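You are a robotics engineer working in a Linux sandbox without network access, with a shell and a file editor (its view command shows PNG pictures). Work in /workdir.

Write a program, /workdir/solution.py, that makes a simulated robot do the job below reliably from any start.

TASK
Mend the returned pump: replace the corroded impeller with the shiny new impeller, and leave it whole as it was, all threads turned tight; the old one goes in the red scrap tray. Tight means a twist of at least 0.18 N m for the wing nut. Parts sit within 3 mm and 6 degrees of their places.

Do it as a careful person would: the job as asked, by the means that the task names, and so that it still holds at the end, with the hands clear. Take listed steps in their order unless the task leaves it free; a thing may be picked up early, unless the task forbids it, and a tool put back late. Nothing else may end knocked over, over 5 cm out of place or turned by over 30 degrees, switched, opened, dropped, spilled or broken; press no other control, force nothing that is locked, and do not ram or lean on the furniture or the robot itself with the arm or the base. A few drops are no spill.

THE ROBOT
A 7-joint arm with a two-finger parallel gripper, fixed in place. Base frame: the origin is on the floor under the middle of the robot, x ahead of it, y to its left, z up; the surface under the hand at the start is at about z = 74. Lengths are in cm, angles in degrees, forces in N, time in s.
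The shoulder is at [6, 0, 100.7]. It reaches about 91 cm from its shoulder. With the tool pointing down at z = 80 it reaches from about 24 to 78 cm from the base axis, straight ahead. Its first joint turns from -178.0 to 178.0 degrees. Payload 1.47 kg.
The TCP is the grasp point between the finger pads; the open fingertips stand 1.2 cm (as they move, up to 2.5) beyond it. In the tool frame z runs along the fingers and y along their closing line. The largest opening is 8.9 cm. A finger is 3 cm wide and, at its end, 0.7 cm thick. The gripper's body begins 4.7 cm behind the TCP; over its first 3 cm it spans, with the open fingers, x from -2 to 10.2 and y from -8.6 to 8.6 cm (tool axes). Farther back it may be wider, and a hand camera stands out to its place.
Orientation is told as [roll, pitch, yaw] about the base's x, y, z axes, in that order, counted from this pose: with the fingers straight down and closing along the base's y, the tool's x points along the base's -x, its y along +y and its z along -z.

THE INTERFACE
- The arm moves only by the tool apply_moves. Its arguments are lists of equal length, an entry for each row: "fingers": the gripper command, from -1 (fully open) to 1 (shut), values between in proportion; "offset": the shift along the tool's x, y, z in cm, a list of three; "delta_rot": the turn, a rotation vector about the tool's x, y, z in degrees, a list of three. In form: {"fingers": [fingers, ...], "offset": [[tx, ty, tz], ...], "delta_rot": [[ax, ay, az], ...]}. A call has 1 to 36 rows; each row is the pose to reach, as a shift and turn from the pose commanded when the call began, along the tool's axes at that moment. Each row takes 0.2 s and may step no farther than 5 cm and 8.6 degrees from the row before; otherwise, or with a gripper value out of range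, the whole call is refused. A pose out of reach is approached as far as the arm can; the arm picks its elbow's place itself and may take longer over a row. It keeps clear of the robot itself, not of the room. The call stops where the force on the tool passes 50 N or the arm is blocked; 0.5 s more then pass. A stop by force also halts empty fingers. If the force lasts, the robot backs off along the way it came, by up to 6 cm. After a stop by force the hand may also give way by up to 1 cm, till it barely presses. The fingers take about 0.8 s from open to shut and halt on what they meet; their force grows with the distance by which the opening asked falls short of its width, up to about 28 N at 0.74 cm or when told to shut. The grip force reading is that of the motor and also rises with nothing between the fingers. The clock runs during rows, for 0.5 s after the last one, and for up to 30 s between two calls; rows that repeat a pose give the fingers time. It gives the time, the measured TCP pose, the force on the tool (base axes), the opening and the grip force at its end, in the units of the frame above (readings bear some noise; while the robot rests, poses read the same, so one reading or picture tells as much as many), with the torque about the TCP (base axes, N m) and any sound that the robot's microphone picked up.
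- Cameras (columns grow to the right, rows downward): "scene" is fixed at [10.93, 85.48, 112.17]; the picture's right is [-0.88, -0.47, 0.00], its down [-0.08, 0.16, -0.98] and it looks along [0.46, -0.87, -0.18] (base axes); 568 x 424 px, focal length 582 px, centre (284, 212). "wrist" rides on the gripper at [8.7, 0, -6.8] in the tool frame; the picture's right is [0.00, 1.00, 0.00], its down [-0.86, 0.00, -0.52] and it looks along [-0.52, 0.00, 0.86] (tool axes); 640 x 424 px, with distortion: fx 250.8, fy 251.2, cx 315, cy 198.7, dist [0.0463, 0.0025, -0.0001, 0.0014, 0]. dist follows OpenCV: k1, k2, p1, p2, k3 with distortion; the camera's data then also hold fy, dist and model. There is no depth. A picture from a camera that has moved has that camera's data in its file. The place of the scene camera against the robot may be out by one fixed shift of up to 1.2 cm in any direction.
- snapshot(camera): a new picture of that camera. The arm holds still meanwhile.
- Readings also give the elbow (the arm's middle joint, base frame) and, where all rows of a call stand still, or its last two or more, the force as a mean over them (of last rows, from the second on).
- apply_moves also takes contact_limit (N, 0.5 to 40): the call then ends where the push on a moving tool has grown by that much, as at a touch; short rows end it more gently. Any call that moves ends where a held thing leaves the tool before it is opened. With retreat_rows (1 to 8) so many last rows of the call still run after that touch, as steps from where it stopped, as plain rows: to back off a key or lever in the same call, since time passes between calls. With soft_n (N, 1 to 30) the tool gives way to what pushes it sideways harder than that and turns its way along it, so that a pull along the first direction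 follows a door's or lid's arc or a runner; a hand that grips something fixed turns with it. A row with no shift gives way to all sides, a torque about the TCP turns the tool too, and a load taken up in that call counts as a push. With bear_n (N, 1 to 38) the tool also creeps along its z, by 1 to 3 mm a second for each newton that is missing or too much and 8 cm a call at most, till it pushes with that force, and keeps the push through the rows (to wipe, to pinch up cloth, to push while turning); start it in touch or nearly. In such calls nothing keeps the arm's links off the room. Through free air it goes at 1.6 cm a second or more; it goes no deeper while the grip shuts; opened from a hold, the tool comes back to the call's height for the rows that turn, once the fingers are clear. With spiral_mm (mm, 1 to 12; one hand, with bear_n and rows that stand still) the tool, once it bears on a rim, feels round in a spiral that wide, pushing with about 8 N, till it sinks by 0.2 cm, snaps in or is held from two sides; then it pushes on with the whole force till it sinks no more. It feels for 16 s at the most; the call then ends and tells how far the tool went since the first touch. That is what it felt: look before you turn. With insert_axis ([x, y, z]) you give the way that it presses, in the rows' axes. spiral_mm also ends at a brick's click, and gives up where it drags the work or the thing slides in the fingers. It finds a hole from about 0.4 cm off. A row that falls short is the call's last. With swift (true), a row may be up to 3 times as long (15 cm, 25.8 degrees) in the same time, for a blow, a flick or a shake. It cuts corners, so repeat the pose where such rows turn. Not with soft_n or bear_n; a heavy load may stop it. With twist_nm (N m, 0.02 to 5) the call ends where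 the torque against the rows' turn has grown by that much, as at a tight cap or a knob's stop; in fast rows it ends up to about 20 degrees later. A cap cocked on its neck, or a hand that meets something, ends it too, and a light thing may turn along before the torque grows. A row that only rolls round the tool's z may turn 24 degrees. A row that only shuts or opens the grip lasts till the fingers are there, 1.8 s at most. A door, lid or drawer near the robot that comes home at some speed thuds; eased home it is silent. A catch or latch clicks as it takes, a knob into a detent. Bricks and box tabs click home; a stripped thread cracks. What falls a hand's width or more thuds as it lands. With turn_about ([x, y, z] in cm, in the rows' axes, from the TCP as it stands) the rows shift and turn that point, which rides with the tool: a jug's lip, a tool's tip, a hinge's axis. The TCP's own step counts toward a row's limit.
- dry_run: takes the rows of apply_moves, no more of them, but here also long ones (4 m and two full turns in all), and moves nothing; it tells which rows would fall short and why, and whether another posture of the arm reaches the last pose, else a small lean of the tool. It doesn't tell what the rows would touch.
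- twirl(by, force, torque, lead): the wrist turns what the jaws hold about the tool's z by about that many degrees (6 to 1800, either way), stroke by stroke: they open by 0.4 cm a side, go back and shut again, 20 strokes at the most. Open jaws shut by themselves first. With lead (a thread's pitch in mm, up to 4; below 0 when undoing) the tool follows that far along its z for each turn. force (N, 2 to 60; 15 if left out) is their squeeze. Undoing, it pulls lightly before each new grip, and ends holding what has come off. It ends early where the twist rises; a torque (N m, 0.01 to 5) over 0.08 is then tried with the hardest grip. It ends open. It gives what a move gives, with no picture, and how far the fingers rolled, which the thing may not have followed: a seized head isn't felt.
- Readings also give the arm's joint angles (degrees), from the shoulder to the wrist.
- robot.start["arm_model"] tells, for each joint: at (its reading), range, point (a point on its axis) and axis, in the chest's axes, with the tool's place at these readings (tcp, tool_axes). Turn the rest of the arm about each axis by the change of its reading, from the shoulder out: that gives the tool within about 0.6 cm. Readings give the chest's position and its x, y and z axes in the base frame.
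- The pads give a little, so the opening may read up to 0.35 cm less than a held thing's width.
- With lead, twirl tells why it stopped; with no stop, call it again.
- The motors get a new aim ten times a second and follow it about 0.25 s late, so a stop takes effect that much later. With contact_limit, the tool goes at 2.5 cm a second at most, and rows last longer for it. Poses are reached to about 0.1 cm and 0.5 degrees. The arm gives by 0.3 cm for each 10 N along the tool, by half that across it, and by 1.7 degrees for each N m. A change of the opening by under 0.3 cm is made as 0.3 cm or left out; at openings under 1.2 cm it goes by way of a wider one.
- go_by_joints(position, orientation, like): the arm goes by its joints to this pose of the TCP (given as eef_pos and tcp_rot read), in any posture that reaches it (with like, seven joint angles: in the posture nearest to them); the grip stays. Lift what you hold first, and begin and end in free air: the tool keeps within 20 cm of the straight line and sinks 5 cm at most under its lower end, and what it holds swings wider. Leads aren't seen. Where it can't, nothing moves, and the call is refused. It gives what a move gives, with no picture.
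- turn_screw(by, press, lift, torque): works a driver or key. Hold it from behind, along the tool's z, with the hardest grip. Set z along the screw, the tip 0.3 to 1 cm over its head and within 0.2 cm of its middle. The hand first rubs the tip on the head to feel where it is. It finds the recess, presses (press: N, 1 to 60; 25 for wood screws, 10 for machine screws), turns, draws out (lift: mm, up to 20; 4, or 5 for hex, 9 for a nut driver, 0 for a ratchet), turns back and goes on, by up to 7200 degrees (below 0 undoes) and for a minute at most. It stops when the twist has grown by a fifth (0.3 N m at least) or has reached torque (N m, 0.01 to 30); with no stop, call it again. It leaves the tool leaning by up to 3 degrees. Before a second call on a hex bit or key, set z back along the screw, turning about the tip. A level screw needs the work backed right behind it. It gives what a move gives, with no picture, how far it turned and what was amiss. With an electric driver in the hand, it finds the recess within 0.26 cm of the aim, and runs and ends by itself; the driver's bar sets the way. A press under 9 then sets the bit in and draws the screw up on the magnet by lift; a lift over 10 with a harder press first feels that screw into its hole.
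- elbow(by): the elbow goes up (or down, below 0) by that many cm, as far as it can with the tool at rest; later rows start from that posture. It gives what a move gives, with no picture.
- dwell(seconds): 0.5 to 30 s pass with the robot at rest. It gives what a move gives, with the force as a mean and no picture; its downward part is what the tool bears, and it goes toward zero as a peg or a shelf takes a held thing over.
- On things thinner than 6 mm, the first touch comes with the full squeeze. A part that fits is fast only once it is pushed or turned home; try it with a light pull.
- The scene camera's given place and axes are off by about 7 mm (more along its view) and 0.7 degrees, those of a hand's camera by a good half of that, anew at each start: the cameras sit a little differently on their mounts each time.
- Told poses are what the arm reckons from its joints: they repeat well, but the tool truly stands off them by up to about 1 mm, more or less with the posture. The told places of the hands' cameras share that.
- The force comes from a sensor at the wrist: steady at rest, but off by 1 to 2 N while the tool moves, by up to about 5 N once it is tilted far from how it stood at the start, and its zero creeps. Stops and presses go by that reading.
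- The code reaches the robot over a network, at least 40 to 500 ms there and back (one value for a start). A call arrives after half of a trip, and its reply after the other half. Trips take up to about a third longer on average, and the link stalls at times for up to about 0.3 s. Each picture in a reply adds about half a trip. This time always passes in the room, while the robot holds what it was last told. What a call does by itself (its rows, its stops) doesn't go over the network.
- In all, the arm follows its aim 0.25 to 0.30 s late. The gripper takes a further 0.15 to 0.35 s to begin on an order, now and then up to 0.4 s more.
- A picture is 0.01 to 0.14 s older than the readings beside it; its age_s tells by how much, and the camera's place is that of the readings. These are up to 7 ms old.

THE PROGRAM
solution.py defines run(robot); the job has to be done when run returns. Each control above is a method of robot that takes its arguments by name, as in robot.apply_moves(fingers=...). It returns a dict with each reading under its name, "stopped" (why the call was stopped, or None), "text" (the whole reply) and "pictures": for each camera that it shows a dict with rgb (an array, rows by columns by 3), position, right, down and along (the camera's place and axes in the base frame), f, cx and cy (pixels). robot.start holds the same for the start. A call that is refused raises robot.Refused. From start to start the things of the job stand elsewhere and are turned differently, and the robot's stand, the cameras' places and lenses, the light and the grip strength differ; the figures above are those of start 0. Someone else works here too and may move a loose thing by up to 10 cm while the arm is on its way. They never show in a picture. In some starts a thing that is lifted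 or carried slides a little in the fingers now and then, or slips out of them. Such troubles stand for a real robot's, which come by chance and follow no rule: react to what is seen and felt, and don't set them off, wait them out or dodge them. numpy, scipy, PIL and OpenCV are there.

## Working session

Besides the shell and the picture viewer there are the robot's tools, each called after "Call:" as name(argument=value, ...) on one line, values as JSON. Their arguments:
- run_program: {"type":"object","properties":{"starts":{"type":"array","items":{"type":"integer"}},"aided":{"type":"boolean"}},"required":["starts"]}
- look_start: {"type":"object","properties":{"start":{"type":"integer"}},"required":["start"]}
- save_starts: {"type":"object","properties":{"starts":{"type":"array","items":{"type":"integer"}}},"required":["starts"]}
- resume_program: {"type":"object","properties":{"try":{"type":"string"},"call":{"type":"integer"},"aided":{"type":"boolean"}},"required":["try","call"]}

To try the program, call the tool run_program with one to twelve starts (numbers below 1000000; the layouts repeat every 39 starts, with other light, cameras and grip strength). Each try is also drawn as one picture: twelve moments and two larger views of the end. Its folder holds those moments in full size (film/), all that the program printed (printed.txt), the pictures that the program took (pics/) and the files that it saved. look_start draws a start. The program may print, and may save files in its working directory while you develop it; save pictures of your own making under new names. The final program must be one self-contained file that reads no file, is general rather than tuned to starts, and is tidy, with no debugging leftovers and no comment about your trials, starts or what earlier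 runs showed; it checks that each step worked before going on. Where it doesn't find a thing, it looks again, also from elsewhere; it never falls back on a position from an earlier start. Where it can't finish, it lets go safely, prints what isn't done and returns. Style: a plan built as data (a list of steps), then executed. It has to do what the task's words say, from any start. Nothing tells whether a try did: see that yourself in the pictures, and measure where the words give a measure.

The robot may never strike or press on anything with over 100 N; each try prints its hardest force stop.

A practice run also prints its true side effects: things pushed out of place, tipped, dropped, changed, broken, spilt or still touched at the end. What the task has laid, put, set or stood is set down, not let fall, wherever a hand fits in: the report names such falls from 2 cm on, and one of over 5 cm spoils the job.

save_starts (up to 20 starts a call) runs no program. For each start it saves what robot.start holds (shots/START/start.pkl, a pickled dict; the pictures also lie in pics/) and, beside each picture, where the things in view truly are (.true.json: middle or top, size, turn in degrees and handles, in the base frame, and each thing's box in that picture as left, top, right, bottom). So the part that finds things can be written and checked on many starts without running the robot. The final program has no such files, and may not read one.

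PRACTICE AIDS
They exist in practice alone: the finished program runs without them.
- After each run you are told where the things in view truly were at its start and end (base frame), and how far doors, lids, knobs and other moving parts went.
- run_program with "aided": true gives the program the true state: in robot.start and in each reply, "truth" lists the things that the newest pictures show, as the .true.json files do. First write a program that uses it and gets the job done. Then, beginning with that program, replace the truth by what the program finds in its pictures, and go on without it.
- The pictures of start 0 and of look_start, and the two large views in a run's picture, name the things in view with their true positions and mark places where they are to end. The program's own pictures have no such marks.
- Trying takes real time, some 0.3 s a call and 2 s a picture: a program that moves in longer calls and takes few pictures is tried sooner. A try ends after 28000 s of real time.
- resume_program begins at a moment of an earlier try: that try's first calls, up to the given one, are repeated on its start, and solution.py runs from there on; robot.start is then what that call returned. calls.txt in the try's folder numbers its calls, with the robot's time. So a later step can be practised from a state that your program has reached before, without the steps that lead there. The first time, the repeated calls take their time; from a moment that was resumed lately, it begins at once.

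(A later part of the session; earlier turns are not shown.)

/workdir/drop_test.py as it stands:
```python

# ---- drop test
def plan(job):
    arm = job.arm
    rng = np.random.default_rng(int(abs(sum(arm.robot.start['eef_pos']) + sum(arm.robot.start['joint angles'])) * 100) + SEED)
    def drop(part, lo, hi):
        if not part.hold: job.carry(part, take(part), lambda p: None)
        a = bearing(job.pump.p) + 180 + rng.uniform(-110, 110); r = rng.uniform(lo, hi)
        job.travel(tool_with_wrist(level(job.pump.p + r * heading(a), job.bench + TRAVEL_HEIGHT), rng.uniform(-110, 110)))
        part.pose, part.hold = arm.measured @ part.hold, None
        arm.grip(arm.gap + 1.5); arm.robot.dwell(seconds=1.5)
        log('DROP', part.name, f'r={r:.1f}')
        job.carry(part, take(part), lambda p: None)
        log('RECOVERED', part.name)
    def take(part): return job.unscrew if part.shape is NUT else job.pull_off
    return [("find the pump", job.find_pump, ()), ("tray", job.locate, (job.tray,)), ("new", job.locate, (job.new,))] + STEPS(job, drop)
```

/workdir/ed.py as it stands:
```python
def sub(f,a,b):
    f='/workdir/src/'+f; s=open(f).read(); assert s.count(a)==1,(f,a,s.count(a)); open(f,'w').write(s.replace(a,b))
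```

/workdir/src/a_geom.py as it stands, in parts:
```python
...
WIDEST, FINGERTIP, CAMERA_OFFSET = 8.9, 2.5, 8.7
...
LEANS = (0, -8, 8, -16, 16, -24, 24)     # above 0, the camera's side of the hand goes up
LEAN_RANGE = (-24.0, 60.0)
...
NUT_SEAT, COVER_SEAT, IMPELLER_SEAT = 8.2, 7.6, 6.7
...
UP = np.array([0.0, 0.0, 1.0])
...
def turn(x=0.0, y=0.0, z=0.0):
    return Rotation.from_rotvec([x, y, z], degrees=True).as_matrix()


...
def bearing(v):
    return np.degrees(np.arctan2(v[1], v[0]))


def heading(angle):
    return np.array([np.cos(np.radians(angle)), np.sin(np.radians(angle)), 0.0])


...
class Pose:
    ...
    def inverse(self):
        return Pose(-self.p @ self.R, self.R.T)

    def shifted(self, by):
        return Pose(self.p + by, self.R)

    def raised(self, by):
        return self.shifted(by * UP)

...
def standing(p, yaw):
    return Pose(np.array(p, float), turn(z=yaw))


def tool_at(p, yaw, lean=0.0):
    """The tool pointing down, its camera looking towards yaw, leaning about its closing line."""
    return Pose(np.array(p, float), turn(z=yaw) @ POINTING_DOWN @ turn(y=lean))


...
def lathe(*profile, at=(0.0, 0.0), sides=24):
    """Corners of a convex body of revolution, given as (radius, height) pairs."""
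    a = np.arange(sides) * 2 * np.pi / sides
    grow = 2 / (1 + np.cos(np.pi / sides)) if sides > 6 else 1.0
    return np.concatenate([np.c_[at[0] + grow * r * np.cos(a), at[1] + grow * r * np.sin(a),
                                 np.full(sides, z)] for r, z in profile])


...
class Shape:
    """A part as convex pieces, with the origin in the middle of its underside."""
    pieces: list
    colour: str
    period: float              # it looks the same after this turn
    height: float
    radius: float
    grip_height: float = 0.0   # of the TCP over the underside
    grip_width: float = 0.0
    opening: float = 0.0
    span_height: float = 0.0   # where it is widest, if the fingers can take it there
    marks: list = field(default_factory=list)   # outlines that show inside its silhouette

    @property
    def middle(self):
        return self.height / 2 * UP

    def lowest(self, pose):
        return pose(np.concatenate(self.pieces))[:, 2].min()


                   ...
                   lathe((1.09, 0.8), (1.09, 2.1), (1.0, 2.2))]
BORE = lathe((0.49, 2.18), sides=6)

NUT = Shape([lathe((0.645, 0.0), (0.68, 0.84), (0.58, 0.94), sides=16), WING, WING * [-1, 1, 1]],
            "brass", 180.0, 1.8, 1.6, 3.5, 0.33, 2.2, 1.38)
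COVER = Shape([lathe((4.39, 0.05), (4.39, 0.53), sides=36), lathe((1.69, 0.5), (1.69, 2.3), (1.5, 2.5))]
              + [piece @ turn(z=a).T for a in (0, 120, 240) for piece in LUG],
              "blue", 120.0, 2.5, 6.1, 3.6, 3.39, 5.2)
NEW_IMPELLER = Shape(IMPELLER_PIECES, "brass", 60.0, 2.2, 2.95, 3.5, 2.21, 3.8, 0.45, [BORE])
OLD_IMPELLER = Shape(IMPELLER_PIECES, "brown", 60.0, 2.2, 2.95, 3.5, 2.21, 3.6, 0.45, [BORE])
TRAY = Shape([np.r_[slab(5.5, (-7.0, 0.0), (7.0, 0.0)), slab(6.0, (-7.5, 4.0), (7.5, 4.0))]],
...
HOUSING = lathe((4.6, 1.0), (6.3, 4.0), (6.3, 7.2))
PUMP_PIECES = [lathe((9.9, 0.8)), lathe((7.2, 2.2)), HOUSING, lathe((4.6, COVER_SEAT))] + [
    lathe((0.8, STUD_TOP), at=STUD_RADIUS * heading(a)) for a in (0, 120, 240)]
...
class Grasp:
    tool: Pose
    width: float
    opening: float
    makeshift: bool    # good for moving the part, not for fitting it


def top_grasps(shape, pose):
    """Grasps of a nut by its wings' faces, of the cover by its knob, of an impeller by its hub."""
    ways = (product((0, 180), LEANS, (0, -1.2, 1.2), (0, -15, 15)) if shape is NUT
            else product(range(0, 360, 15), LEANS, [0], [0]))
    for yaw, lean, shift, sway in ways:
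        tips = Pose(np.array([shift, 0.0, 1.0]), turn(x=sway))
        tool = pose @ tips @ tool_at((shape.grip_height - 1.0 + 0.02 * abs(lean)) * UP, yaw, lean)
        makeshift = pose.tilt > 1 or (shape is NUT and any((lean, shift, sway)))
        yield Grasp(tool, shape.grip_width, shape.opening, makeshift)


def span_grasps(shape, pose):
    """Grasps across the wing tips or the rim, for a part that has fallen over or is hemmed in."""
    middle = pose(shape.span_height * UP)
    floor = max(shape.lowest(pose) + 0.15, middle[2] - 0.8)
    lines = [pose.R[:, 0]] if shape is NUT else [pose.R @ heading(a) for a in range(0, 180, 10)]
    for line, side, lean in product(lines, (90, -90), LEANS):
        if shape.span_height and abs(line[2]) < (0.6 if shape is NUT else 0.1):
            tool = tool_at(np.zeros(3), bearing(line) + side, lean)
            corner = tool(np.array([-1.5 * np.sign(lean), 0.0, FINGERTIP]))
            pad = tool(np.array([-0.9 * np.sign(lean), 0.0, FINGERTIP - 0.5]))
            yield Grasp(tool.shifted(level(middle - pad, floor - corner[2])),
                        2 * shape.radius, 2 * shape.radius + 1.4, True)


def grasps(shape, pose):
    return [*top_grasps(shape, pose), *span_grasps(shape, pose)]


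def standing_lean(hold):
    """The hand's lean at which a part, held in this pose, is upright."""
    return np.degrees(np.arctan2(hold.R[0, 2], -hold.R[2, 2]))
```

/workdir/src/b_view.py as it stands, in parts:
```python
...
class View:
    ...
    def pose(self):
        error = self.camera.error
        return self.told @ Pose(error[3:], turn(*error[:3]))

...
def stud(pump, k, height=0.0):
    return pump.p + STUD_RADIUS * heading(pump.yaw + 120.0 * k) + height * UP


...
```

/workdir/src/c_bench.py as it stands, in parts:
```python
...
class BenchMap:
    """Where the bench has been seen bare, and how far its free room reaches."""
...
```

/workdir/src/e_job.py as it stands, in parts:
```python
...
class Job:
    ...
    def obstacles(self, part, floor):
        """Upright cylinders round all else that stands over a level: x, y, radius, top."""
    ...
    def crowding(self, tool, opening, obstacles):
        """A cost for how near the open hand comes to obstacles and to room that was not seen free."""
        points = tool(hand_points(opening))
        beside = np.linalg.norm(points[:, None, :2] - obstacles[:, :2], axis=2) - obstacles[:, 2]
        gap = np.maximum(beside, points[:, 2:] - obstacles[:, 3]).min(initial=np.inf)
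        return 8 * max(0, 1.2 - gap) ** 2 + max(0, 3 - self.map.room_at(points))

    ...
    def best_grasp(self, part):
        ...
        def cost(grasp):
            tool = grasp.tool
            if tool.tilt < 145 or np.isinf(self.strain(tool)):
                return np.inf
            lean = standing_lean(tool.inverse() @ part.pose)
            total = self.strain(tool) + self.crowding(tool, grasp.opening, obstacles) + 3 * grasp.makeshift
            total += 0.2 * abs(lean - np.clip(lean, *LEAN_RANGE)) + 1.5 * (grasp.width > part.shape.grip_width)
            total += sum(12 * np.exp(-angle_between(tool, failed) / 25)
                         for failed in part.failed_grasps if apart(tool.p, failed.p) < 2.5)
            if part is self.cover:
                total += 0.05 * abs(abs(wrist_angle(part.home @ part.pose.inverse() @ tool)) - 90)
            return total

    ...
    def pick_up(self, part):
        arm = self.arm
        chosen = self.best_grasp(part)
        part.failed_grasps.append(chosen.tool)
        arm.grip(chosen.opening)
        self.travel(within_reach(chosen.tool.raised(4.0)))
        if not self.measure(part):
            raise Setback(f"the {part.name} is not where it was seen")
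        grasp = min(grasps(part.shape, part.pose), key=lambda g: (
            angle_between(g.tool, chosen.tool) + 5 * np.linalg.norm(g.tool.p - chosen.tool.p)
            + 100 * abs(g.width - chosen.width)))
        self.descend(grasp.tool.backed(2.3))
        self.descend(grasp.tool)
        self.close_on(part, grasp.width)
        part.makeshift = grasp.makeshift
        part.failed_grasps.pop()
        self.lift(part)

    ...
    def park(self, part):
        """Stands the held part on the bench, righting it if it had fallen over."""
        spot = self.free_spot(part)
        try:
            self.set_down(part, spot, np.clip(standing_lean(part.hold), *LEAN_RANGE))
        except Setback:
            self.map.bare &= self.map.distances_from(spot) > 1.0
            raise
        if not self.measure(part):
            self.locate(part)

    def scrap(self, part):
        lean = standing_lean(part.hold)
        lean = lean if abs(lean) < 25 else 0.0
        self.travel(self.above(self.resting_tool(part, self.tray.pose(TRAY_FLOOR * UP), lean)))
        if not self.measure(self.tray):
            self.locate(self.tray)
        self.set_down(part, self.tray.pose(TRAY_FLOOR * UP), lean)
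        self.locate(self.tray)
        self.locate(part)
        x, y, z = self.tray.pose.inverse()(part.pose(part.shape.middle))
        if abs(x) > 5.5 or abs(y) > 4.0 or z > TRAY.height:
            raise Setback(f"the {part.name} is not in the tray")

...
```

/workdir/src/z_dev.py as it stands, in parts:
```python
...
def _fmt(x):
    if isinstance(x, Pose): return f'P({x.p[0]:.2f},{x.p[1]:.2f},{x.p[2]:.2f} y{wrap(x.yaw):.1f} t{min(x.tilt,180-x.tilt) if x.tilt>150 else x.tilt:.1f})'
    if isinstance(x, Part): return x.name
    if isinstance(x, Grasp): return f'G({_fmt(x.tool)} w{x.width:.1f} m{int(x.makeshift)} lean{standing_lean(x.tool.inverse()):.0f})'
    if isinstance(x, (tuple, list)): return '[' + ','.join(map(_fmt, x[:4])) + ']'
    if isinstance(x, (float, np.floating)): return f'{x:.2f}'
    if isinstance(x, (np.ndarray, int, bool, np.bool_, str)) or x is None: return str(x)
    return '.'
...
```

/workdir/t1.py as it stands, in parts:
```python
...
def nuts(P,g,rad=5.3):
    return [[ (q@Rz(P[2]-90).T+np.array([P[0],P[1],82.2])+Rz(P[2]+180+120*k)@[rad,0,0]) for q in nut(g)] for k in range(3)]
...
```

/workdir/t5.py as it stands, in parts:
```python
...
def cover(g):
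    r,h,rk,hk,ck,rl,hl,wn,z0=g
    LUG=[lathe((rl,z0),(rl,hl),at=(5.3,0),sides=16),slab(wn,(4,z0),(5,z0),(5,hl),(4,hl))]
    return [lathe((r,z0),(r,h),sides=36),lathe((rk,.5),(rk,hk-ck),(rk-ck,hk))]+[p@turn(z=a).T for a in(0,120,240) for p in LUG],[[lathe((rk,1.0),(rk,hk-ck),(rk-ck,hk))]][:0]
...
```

```bash
cd /workdir; python3 - <<'E'
from ed import sub
sub('a_geom.py','    makeshift: bool    # good for moving the part, not for fitting it','    doubt: float    # a cost; above 0 the grasp is good for moving the part, not for fitting it')
sub('a_geom.py','''        makeshift = pose.tilt > 1 or (shape is NUT and any((lean, shift, sway)))
        yield Grasp(tool, shape.grip_width, shape.opening, makeshift)
''','''        makeshift = pose.tilt > 1 or (shape is NUT and any((lean, shift, sway)))
        yield Grasp(tool, shape.grip_width, shape.opening, 2.0 * makeshift + abs(shift))
''')
s=open('src/a_geom.py').read()
a=s.index('    floor = max(shape.lowest'); b=s.index('def grasps(')
s=s[:a]+'''    floor = shape.lowest(pose) + 0.15
    lines = [pose.R[:, 0]] if shape is NUT else [pose.R @ heading(a) for a in range(0, 180, 10)]
    for line, side, lean, off in product(lines, (90, -90), LEANS, (0, -0.9, 0.9)):
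        tool = tool_at(np.zeros(3), bearing(line) + side, lean)
        tool = tool.shifted(middle - tool(np.array([off, 0.0, FINGERTIP - 0.7])))
        too_low = max(0.0, floor - tool(np.array([-1.5 * np.sign(lean), 0.0, FINGERTIP]))[2])
        if shape.span_height and abs(line[2]) < (0.6 if shape is NUT else 0.1) and too_low < 0.8:
            yield Grasp(tool.raised(too_low), 2 * shape.radius, 2 * shape.radius + 1.4,
                        4.0 + abs(off) + 25 * too_low ** 2)


'''+s[b:]
s=s.replace('lathe((7.2, 2.2))','lathe((5.7, 1.6))')
open('src/a_geom.py','w').write(s)
sub('e_job.py','+ 3 * grasp.makeshift','+ grasp.doubt')
sub('e_job.py',' + 1.5 * (grasp.width > part.shape.grip_width)','')
sub('e_job.py','part.makeshift = grasp.makeshift','part.makeshift = grasp.doubt > 0')
sub('z_dev.py','m{int(x.makeshift)}','d{x.doubt:.1f}')
E
cat > t7.py <<'E'
from lib import *
class R: start=dict(eef_pos=[60,0,90],tcp_rot=[0,0,90],finger_gap=0)
job=Job(R); job.pump=standing([67,0,74],60); job.map=BenchMap(job.pump.p); job.map.room[:]=20
job.cover.pose=job.cover.home=job.pump.raised(COVER_SEAT)
for k in (1,2): job.nuts[k].pose=standing(stud(job.pump,k,NUT_SEAT),90)
n=job.nuts[0]; t=time.time()
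for lying in (0,1):
 for r in (6.5,7.5,9,11):
  for a in (120,180):
    o=[]
    for y in (0,45,90,270):
        n.pose=standing(job.pump.p+r*heading(a)+0.8*UP*(r<10),a+y)
        if lying: n.pose=n.pose@Pose(np.array([0,.9,.68]),turn(x=90))
        g=job.best_grasp(n)
        o.append(f'w{g.width:.1f} tilt{180-g.tool.tilt:3.0f} d{g.doubt:4.1f} crowd{job.crowding(g.tool,g.opening,job.obstacles(n,n.shape.lowest(n.pose))):5.1f}'+(f' {standing_lean(g.tool.inverse()@n.pose):4.0f}' if lying else ''))
    print(r,a,*o,sep=' | ')
E
python3 t7.py
```

```text
6.5 | 120 | w0.3 tilt  0 d 3.2 crowd 20.5 | w0.3 tilt 15 d 3.2 crowd 52.6 | w3.2 tilt  8 d 4.9 crowd 23.6 | w3.2 tilt  8 d 4.9 crowd 23.6
6.5 | 180 | w0.3 tilt  8 d 3.2 crowd 22.1 | w0.3 tilt 15 d 3.2 crowd 52.6 | w3.2 tilt  8 d 4.9 crowd 23.6 | w3.2 tilt  8 d 4.9 crowd 23.6
7.5 | 120 | w0.3 tilt  0 d 3.2 crowd  4.2 | w0.3 tilt 15 d 3.2 crowd 21.8 | w3.2 tilt  8 d 4.9 crowd  4.1 | w3.2 tilt  8 d 4.9 crowd  4.1
7.5 | 180 | w0.3 tilt 16 d 3.2 crowd  7.3 | w0.3 tilt 15 d 3.2 crowd 21.8 | w3.2 tilt 16 d 5.2 crowd  5.1 | w3.2 tilt 16 d 5.2 crowd  5.1
9 | 120 | w0.3 tilt  0 d 0.0 crowd  1.5 | w0.3 tilt 17 d 3.2 crowd  0.2 | w3.2 tilt  0 d 4.9 crowd  0.0 | w3.2 tilt  0 d 4.9 crowd  0.0
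9 | 180 | w0.3 tilt 24 d 3.2 crowd  0.0 | w0.3 tilt 17 d 3.2 crowd  0.3 | w3.2 tilt 24 d 4.0 crowd  1.8 | w3.2 tilt 24 d 4.0 crowd  1.8
11 | 120 | w0.3 tilt  8 d 3.2 crowd  0.1 | w0.3 tilt 22 d 3.2 crowd  0.7 | w0.3 tilt 17 d 2.0 crowd  4.2 | w0.3 tilt 17 d 2.0 crowd  4.2
11 | 180 | w0.3 tilt 24 d 3.2 crowd  0.1 | w0.3 tilt 22 d 3.2 crowd  0.7 | w0.3 tilt 17 d 2.0 crowd  4.2 | w0.3 tilt 17 d 2.0 crowd  4.2
6.5 | 120 | w3.2 tilt 24 d 7.9 crowd176.2   66 | w3.2 tilt  8 d10.9 crowd 67.0   82 | w3.2 tilt  8 d10.9 crowd 12.3   82 | w3.2 tilt  8 d10.9 crowd 38.7   98
6.5 | 180 | w3.2 tilt 24 d 7.9 crowd176.2   66 | w3.2 tilt  8 d10.9 crowd 67.0   82 | w3.2 tilt 16 d20.8 crowd 13.9  -74 | w3.2 tilt  8 d10.9 crowd 38.7   98
7.5 | 120 | w3.2 tilt 16 d11.6 crowd110.7   74 | w3.2 tilt  8 d10.9 crowd 33.0   82 | w3.2 tilt  0 d 5.6 crowd  2.4   90 | w3.2 tilt  0 d 5.6 crowd 18.2  -90
7.5 | 180 | w3.2 tilt 16 d11.6 crowd110.7   74 | w3.2 tilt  8 d10.9 crowd 33.0   82 | w3.2 tilt 16 d11.6 crowd 11.2  -74 | w3.2 tilt 16 d20.8 crowd 13.0  106
9 | 120 | w3.2 tilt 16 d20.8 crowd 55.9   74 | w3.2 tilt  8 d10.9 crowd  9.2   82 | w3.2 tilt  0 d 4.7 crowd  0.0   90 | w3.2 tilt  0 d 5.6 crowd  0.1  -90
9 | 180 | w3.2 tilt 16 d20.8 crowd 55.9   74 | w3.2 tilt  8 d10.9 crowd  9.2   82 | w3.2 tilt 24 d 7.9 crowd  2.2  -66 | w3.2 tilt 16 d11.6 crowd  3.3  106
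11 | 120 | w3.2 tilt 24 d 7.9 crowd 63.7   66 | w3.2 tilt 24 d 7.9 crowd 16.8   66 | w3.2 tilt  0 d 5.6 crowd  0.6   90 | w3.2 tilt 16 d 7.2 crowd  8.1  -74
11 | 180 | w3.2 tilt 24 d 7.9 crowd 63.7   66 | w3.2 tilt 24 d 7.9 crowd 16.8   66 | w3.2 tilt 24 d 7.9 crowd  8.7  -66 | w3.2 tilt 24 d 7.9 crowd 13.0  114
```

```bash
cd /workdir; python3 - <<'E'
from ed import sub
s=open('src/a_geom.py').read()
a=s.index('def span_grasps'); b=s.index('def grasps(')
s=s[:a]+'''def span_grasps(shape, pose):
    """Grasps across the whole part, for when it has fallen over or is hemmed in."""
    floor = shape.lowest(pose) + 0.15
    for (line, height, width, off), side, lean in product(shape.spans, (90, -90), LEANS):
        line = pose.R @ line
        tool = tool_at(np.zeros(3), bearing(line) + side, lean)
        tool = tool.shifted(pose(height * UP) - tool(np.array([off, 0.0, FINGERTIP - 0.7])))
        too_low = max(0.0, floor - tool(np.array([-1.5 * np.sign(lean), 0.0, FINGERTIP]))[2])
        if abs(line[2]) < 0.6 and too_low < 0.8:
            yield Grasp(tool.raised(too_low), width, width + 1.4, 4.0 + abs(off) + 25 * too_low ** 2 + 10 * abs(line[2]))


'''+s[b:]
s=s[:s.index('def standing_lean')]+'''def righting_lean(hold):
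    """The hand's lean that brings a part, held in this pose, nearest to upright."""
    x, y, z = hold.R[:, 2]
    return np.clip(np.degrees(np.arctan2(x, -z)), *LEAN_RANGE) if abs(y) < 0.7 else 0.0
'''
open('src/a_geom.py','w').write(s)
sub('a_geom.py',"    span_height: float = 0.0   # where it is widest, if the fingers can take it there\n","    spans: list = field(default_factory=list)   # other grasps: closing line, its height, width, place on the pads\n")
sub('a_geom.py',"0.33, 2.2, 1.38)","0.33, 2.2,\n            [(heading(0), 1.38, 3.2, off) for off in (0, -0.9, 0.9)] + [(UP, 0.94, 1.85, 0)])")
sub('a_geom.py',"3.8, 0.45, [BORE]","3.8, ACROSS_RIM, [BORE]")
sub('a_geom.py',"3.6, 0.45, [BORE]","3.6, ACROSS_RIM, [BORE]")
sub('a_geom.py',"BORE = lathe((0.49, 2.18), sides=6)\n","BORE = lathe((0.49, 2.18), sides=6)\nACROSS_RIM = [(heading(a), 0.45, 5.9, 0) for a in range(0, 180, 10)]\n")
sub('e_job.py',"            lean = standing_lean(tool.inverse() @ part.pose)\n","            hold = tool.inverse() @ part.pose\n")
sub('e_job.py',"0.2 * abs(lean - np.clip(lean, *LEAN_RANGE))","0.2 * (tool_at(tool.p, 0.0, righting_lean(hold)) @ hold).tilt")
sub('e_job.py',"part.home @ part.pose.inverse() @ tool","part.home @ hold.inverse()")
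sub('e_job.py',"np.clip(standing_lean(part.hold), *LEAN_RANGE))","righting_lean(part.hold))")
sub('e_job.py','''        lean = standing_lean(part.hold)
        lean = lean if abs(lean) < 25 else 0.0
''','''        lean = 0.0 if part.makeshift else righting_lean(part.hold)
''')
sub('z_dev.py','standing_lean','righting_lean')
E
sed -i 's/standing_lean/righting_lean/' t7.py; python3 t7.py | tail -8
cat > mk.sh <<'E'
#!/bin/sh
cd /workdir; ./build.sh dev; cat drop_test.py >> solution.py; echo "$1" >> solution.py; python3 -m py_compile solution.py
E
chmod +x mk.sh; ./mk.sh 'SEED=0
def STEPS(job, drop):
    nut=job.nuts[0]
    return [(f"drop {i}", drop, (nut,)+r) for i,r in enumerate([(6,10),(1,6),(6,10),(3,7),(6,10),(1,6)])]+[("park",job.carry,(nut,job.unscrew,job.park))]'
```

```text
6.5 | 120 | w1.9 tilt  8 d 7.3 crowd 54.5    0 | w3.2 tilt  8 d10.9 crowd 67.0   60 | w3.2 tilt  8 d10.9 crowd 12.3   60 | w3.2 tilt  8 d10.9 crowd 38.7   60
6.5 | 180 | w1.9 tilt  8 d 7.3 crowd 54.5    0 | w3.2 tilt  8 d10.9 crowd 67.0   60 | w3.2 tilt 16 d20.8 crowd 13.9  -24 | w3.2 tilt  8 d10.9 crowd 38.7   60
7.5 | 120 | w1.9 tilt  8 d 7.3 crowd 20.7    0 | w3.2 tilt  8 d10.9 crowd 33.0   60 | w3.2 tilt  0 d 5.6 crowd  2.4   60 | w3.2 tilt  0 d 5.6 crowd 18.2  -24
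7.5 | 180 | w1.9 tilt 16 d11.6 crowd 22.1    0 | w3.2 tilt  8 d10.9 crowd 33.0   60 | w3.2 tilt 16 d11.6 crowd 11.2  -24 | w3.2 tilt 16 d20.8 crowd 13.0   60
9 | 120 | w1.9 tilt  0 d 4.7 crowd  1.5    0 | w3.2 tilt  8 d10.9 crowd  9.2   60 | w3.2 tilt  0 d 4.7 crowd  0.0   60 | w3.2 tilt  0 d 5.6 crowd  0.1  -24
9 | 180 | w1.9 tilt 16 d11.6 crowd  6.2    0 | w3.2 tilt  8 d10.9 crowd  9.2   60 | w3.2 tilt 24 d 7.9 crowd  2.2  -24 | w3.2 tilt 16 d11.6 crowd  3.3   60
11 | 120 | w1.9 tilt 16 d11.6 crowd  8.5    0 | w3.2 tilt 24 d 7.9 crowd 16.8   60 | w3.2 tilt  0 d 5.6 crowd  0.6   60 | w3.2 tilt 16 d 7.2 crowd  8.1  -24
11 | 180 | w1.9 tilt 24 d16.7 crowd  6.3    0 | w3.2 tilt 24 d 7.9 crowd 16.8   60 | w3.2 tilt 24 d 7.9 crowd  8.7  -24 | w3.2 tilt 24 d 7.9 crowd 13.0   60
1477 solution.py
```

Call:
run_program(starts=[12,13,14,15,16,17,18,19,20,21,22,23], aided=true)

```text
start 12: the program ran to its end; ended at 935 s after 495 calls; force stops 0; side effects: none; picture: runs/016_start12/film.png
truly, at the start (base frame, cm): shiny new impeller middle [73.1, 8.9, 75.1], turned 98.0 degrees; impeller cover middle [66.1, -5.0, 82.8], turned -90.0 degrees; wing nut middle [69.6, -9.6, 83.1], turned -90.0 degrees; wing nut middle [69.6, -0.4, 83.1], turned -90.0 degrees; wing nut middle [61.7, -5.0, 83.1], turned -90.0 degrees; scrap top [68.0, -29.0, 74.4], turned -87.0 degrees
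truly, at the end (base frame, cm): shiny new impeller middle [73.1, 8.9, 75.1], turned 98.0 degrees; impeller cover middle [66.1, -5.0, 82.8], turned -90.0 degrees; wing nut middle [69.6, -9.6, 83.1], turned -90.0 degrees; wing nut middle [62.4, -10.8, 75.5], turned 101.0 degrees; wing nut middle [61.7, -5.0, 83.1], turned -90.0 degrees; scrap top [68.0, -29.0, 74.4], turned -87.0 degrees; red scrap tray middle [68.0, -29.0, 76.0], turned -87.0 degrees; leaflet middle [96.8, -17.2, 87.3], turned -92.0 degrees
Stopped at 'drop 2': the hand met something on its way down.
Not done: drop 2; drop 3; drop 4; drop 5; park.

start 13: the program ran to its end; ended at 586 s after 300 calls; force stops 0; side effects: none; picture: runs/016_start13/film.png
truly, at the start (base frame, cm): shiny new impeller middle [52.3, 13.4, 75.1], turned -59.0 degrees; impeller cover middle [66.1, 0.0, 82.8], turned -90.0 degrees; wing nut middle [69.7, -4.6, 83.1], turned -90.0 degrees; wing nut middle [69.7, 4.6, 83.1], turned -90.0 degrees; wing nut middle [61.7, 0.0, 83.1], turned -90.0 degrees; scrap top [68.0, -24.0, 74.4], turned -87.0 degrees; red scrap tray middle [68.0, -24.0, 76.0], turned -87.0 degrees
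truly, at the end (base frame, cm): shiny new impeller middle [52.3, 13.4, 75.1], turned -59.0 degrees; impeller cover middle [66.1, 0.0, 82.8], turned -90.0 degrees; wing nut middle [69.7, -4.6, 83.1], turned -90.0 degrees; wing nut middle [56.0, -13.4, 74.9], turned 0.0 degrees; wing nut middle [61.7, 0.0, 83.1], turned -90.0 degrees; scrap top [68.0, -24.0, 74.4], turned -87.0 degrees; red scrap tray middle [68.0, -24.0, 76.0], turned -87.0 degrees; leaflet middle [90.1, -12.5, 87.3], turned -84.0 degrees
The pump is mended.

start 14: the program ran to its end; ended at 1065 s after 481 calls; force stops 0; side effects: none; picture: runs/016_start14/film.png
truly, at the start (base frame, cm): shiny new impeller middle [56.9, 20.1, 75.1], turned 169.0 degrees; impeller cover middle [61.1, 0.0, 82.8], turned -90.0 degrees; wing nut middle [64.6, -4.6, 83.1], turned -90.0 degrees; wing nut middle [64.7, 4.6, 83.1], turned -90.0 degrees; wing nut middle [56.7, 0.0, 83.1], turned -90.0 degrees; scrap top [63.0, -24.0, 74.4], turned -87.0 degrees; red scrap tray middle [63.0, -24.0, 76.0], turned -87.0 degrees
truly, at the end (base frame, cm): shiny new impeller middle [56.9, 20.1, 75.1], turned 169.0 degrees; impeller cover middle [61.1, 0.0, 82.8], turned -90.0 degrees; wing nut middle [64.6, -4.6, 83.1], turned -90.0 degrees; wing nut middle [45.2, 9.8, 74.7], turned 168.0 degrees; wing nut middle [56.7, 0.0, 83.1], turned -90.0 degrees
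Stopped at 'drop 0': a part slipped out of the fingers.
Not done: drop 0; drop 1; drop 2; drop 3; drop 4; drop 5; park.

start 15: the program ran to its end; ended at 964 s after 459 calls; force stops 0; side effects: none; picture: runs/016_start15/film.png
truly, at the start (base frame, cm): shiny new impeller middle [49.8, -2.3, 75.1], turned -106.0 degrees; impeller cover middle [61.1, 0.0, 82.8], turned -90.0 degrees; wing nut middle [64.6, -4.6, 83.1], turned -90.0 degrees; wing nut middle [64.7, 4.6, 83.1], turned -90.0 degrees; wing nut middle [56.7, 0.0, 83.1], turned -90.0 degrees; scrap top [63.0, -24.0, 74.4], turned -87.0 degrees
truly, at the end (base frame, cm): shiny new impeller middle [49.8, -2.3, 75.1], turned -106.0 degrees; impeller cover middle [61.1, 0.0, 82.8], turned -90.0 degrees; wing nut middle [64.6, -4.6, 83.1], turned -90.0 degrees; wing nut middle [58.7, 15.9, 74.6], turned -160.0 degrees; wing nut middle [56.7, 0.0, 83.1], turned -90.0 degrees; scrap top [63.0, -24.0, 74.4], turned -87.0 degrees; leaflet middle [85.3, -8.3, 87.3], turned -103.0 degrees
Stopped at 'drop 1': the wing nut 1 could not be stood upright.
Not done: drop 1; drop 2; drop 3; drop 4; drop 5; park.

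start 16: the program ran to its end; ended at 885 s after 485 calls; force stops 0; side effects: none; picture: runs/016_start16/film.png
truly, at the start (base frame, cm): shiny new impeller middle [69.1, 27.5, 75.1], turned -15.0 degrees; impeller cover middle [66.2, 15.0, 82.8], turned -90.0 degrees; wing nut middle [69.7, 10.4, 83.1], turned -90.0 degrees; wing nut middle [69.7, 19.6, 83.1], turned -90.0 degrees; wing nut middle [61.7, 15.0, 83.1], turned -90.0 degrees; scrap top [68.0, -9.0, 74.4], turned -87.0 degrees
truly, at the end (base frame, cm): shiny new impeller middle [69.1, 27.5, 75.1], turned -15.0 degrees; impeller cover middle [66.2, 15.0, 82.8], turned -90.0 degrees; wing nut middle [69.7, 10.4, 83.1], turned -90.0 degrees; wing nut middle [68.1, 12.8, 83.1], turned -10.0 degrees; wing nut middle [61.7, 15.0, 83.1], turned -90.0 degrees; scrap top [68.0, -9.0, 74.4], turned -87.0 degrees; leaflet middle [92.0, 7.2, 87.3], turned -88.0 degrees; red scrap tray middle [68.0, -9.0, 76.0], turned -87.0 degrees
solution.py:620: RuntimeWarning: invalid value encountered in sqrt
  return np.sqrt(quality * np.mean([match(view, shape, pose, 1)[0] for view in views])), pose
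Stopped at 'drop 5': the hand met something on its way down.
Not done: drop 5; park.

start 17: the program ran to its end; ended at 1229 s after 669 calls; force stops 0; side effects: none; picture: runs/016_start17/film.png
truly, at the start (base frame, cm): shiny new impeller middle [67.9, 30.4, 75.1], turned 117.0 degrees; impeller cover middle [61.2, 15.0, 82.8], turned -90.0 degrees; wing nut middle [64.7, 10.4, 83.1], turned -90.0 degrees; wing nut middle [64.7, 19.6, 83.1], turned -90.0 degrees; wing nut middle [56.7, 15.0, 83.1], turned -90.0 degrees; scrap top [63.0, -9.0, 74.4], turned -87.0 degrees
truly, at the end (base frame, cm): shiny new impeller middle [67.9, 30.4, 75.1], turned 117.0 degrees; impeller cover middle [61.2, 15.0, 82.8], turned -90.0 degrees; wing nut middle [46.9, 22.6, 74.6], turned -133.0 degrees; red scrap tray middle [63.0, -9.0, 76.0], turned -87.0 degrees
Stopped at 'drop 5': the wing nut 1 could not be stood upright.
Not done: drop 5; park.

start 18: the program ran to its end; ended at 417 s after 216 calls; force stops 0; side effects: none; picture: runs/016_start18/film.png
truly, at the start (base frame, cm): shiny new impeller middle [58.5, 10.9, 75.1], turned -163.0 degrees; impeller cover middle [61.1, 0.0, 82.8], turned -90.0 degrees; wing nut middle [64.7, -4.6, 83.1], turned -90.0 degrees; wing nut middle [64.7, 4.6, 83.1], turned -90.0 degrees; wing nut middle [56.7, 0.0, 83.1], turned -90.0 degrees; scrap top [63.0, -24.0, 74.4], turned -87.0 degrees; red scrap tray middle [63.0, -24.0, 76.0], turned -87.0 degrees
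truly, at the end (base frame, cm): shiny new impeller middle [58.6, 10.9, 75.1], turned -163.0 degrees; impeller cover middle [61.1, 0.0, 82.8], turned -90.0 degrees; wing nut middle [64.7, -4.6, 83.1], turned -90.0 degrees; wing nut middle [58.3, 9.6, 75.4], turned 167.0 degrees; wing nut middle [56.7, 0.0, 83.1], turned -90.0 degrees; scrap top [63.0, -24.0, 74.4], turned -87.0 degrees
Stopped at 'drop 0': the wing nut 1 was not found.
Not done: drop 0; drop 1; drop 2; drop 3; drop 4; drop 5; park.

start 19: the program ran to its end; ended at 1073 s after 553 calls; force stops 0; side effects: none; picture: runs/016_start19/film.png
truly, at the start (base frame, cm): shiny new impeller middle [77.7, 10.2, 75.1], turned -147.0 degrees; impeller cover middle [66.1, 0.0, 82.8], turned -90.0 degrees; wing nut middle [69.6, -4.6, 83.1], turned -90.0 degrees; wing nut middle [69.7, 4.6, 83.1], turned -90.0 degrees; wing nut middle [61.7, 0.0, 83.1], turned -90.0 degrees; scrap top [68.0, -24.0, 74.4], turned -87.0 degrees
truly, at the end (base frame, cm): shiny new impeller middle [77.7, 10.2, 75.1], turned -147.0 degrees; impeller cover middle [66.1, 0.0, 82.8], turned -90.0 degrees; wing nut middle [69.6, -4.6, 83.1], turned -90.0 degrees; wing nut middle [69.8, 7.9, 74.7], turned -139.0 degrees; wing nut middle [61.7, 0.0, 83.1], turned -90.0 degrees; leaflet middle [96.8, -11.0, 87.3], turned -92.0 degrees; red scrap tray middle [68.0, -24.0, 76.0], turned -87.0 degrees
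Stopped at 'drop 2': the wing nut 1 is not where it was seen.
Not done: drop 2; drop 3; drop 4; drop 5; park.

start 20: the program ran to its end; ended at 918 s after 482 calls; force stops 0; side effects: none; picture: runs/016_start20/film.png
truly, at the start (base frame, cm): shiny new impeller middle [70.1, 16.6, 75.1], turned 145.0 degrees; impeller cover middle [71.1, 0.0, 82.8], turned -90.0 degrees; wing nut middle [74.6, -4.6, 83.1], turned -90.0 degrees; wing nut middle [74.7, 4.6, 83.1], turned -90.0 degrees; wing nut middle [66.7, 0.0, 83.1], turned -90.0 degrees; scrap top [73.0, -24.0, 74.4], turned -87.0 degrees
truly, at the end (base frame, cm): shiny new impeller middle [70.1, 16.6, 75.1], turned 145.0 degrees; impeller cover middle [71.1, 0.0, 82.8], turned -90.0 degrees; wing nut middle [74.6, -4.6, 83.1], turned -90.0 degrees; wing nut middle [67.9, 0.8, 82.5], turned -67.0 degrees; wing nut middle [66.7, 0.0, 83.1], turned -110.0 degrees; scrap top [73.0, -24.0, 74.4], turned -87.0 degrees; red scrap tray middle [73.0, -24.0, 76.0], turned -87.0 degrees; leaflet middle [93.9, -14.6, 87.3], turned -94.0 degrees
Stopped at 'drop 5': the hand met something on its way down.
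Not done: drop 5; park.

start 21: the program ran to its end; ended at 532 s after 240 calls; force stops 0; side effects: none; picture: runs/016_start21/film.png
truly, at the start (base frame, cm): shiny new impeller middle [57.8, 3.9, 75.1], turned -2.0 degrees; impeller cover middle [71.1, 0.0, 82.8], turned -90.0 degrees; wing nut middle [74.6, -4.6, 83.1], turned -90.0 degrees; wing nut middle [74.7, 4.6, 83.1], turned -90.0 degrees; wing nut middle [66.7, 0.0, 83.1], turned -90.0 degrees; scrap top [73.0, -24.0, 74.4], turned -87.0 degrees
truly, at the end (base frame, cm): shiny new impeller middle [57.8, 3.9, 75.1], turned -2.0 degrees; impeller cover middle [71.1, 0.0, 82.8], turned -90.0 degrees; wing nut middle [74.6, -4.6, 83.1], turned -90.0 degrees; wing nut middle [60.8, -12.3, 74.9], turned -31.0 degrees; wing nut middle [66.7, 0.0, 83.1], turned -90.0 degrees; scrap top [73.0, -24.2, 74.4], turned -87.0 degrees; red scrap tray middle [73.0, -24.2, 76.0], turned -87.0 degrees; leaflet middle [93.8, -17.0, 87.3], turned -89.0 degrees
Stopped at 'drop 2': a part slipped out of the fingers.
Not done: drop 2; drop 3; drop 4; drop 5; park.

start 22: the program ran to its end; ended at 673 s after 296 calls; force stops 0; side effects: none; picture: runs/016_start22/film.png
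truly, at the start (base frame, cm): shiny new impeller middle [40.6, 4.1, 75.1], turned -92.0 degrees; impeller cover middle [66.2, 10.0, 82.8], turned -90.0 degrees; wing nut middle [69.7, 5.4, 83.1], turned -90.0 degrees; wing nut middle [69.7, 14.6, 83.1], turned -90.0 degrees; wing nut middle [61.7, 10.0, 83.1], turned -90.0 degrees; scrap top [68.0, -14.0, 74.4], turned -87.0 degrees
truly, at the end (base frame, cm): shiny new impeller middle [40.6, 4.1, 75.1], turned -92.0 degrees; impeller cover middle [66.2, 10.0, 82.8], turned -90.0 degrees; wing nut middle [69.7, 5.4, 83.1], turned -90.0 degrees; wing nut middle [78.6, 33.0, 74.6], turned -13.0 degrees; wing nut middle [61.7, 10.0, 83.1], turned -90.0 degrees; scrap top [68.0, -14.0, 74.4], turned -87.0 degrees; leaflet middle [93.8, -3.2, 87.3], turned -81.0 degrees; red scrap tray middle [68.0, -14.0, 76.0], turned -87.0 degrees
Stopped at 'drop 3': the wing nut 1 cannot be reached.
Not done: drop 3; drop 4; drop 5; park.

start 23: the program ran to its end; ended at 228 s after 111 calls; force stops 0; side effects: none; picture: runs/016_start23/film.png
truly, at the start (base frame, cm): shiny new impeller middle [46.2, 25.5, 75.1], turned 82.0 degrees; impeller cover middle [61.2, 20.0, 82.8], turned -90.0 degrees; wing nut middle [64.7, 15.4, 83.1], turned -90.0 degrees; wing nut middle [64.7, 24.6, 83.1], turned -90.0 degrees; wing nut middle [56.7, 20.0, 83.1], turned -90.0 degrees; scrap top [63.0, -4.0, 74.4], turned -87.0 degrees; red scrap tray middle [63.0, -4.0, 76.0], turned -87.0 degrees
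truly, at the end (base frame, cm): shiny new impeller middle [46.2, 25.5, 75.1], turned 82.0 degrees; impeller cover middle [61.2, 20.0, 82.8], turned -90.0 degrees; wing nut middle [64.7, 15.4, 83.1], turned -90.0 degrees; wing nut middle [63.4, 23.0, 83.1], turned -85.0 degrees; wing nut middle [56.7, 20.0, 83.1], turned -90.0 degrees; red scrap tray middle [63.0, -4.0, 76.0], turned -87.0 degrees; leaflet middle [86.9, 2.1, 87.3], turned -104.0 degrees
Stopped at 'drop 0': a part slipped out of the fingers.
Not done: drop 0; drop 1; drop 2; drop 3; drop 4; drop 5; park.
```

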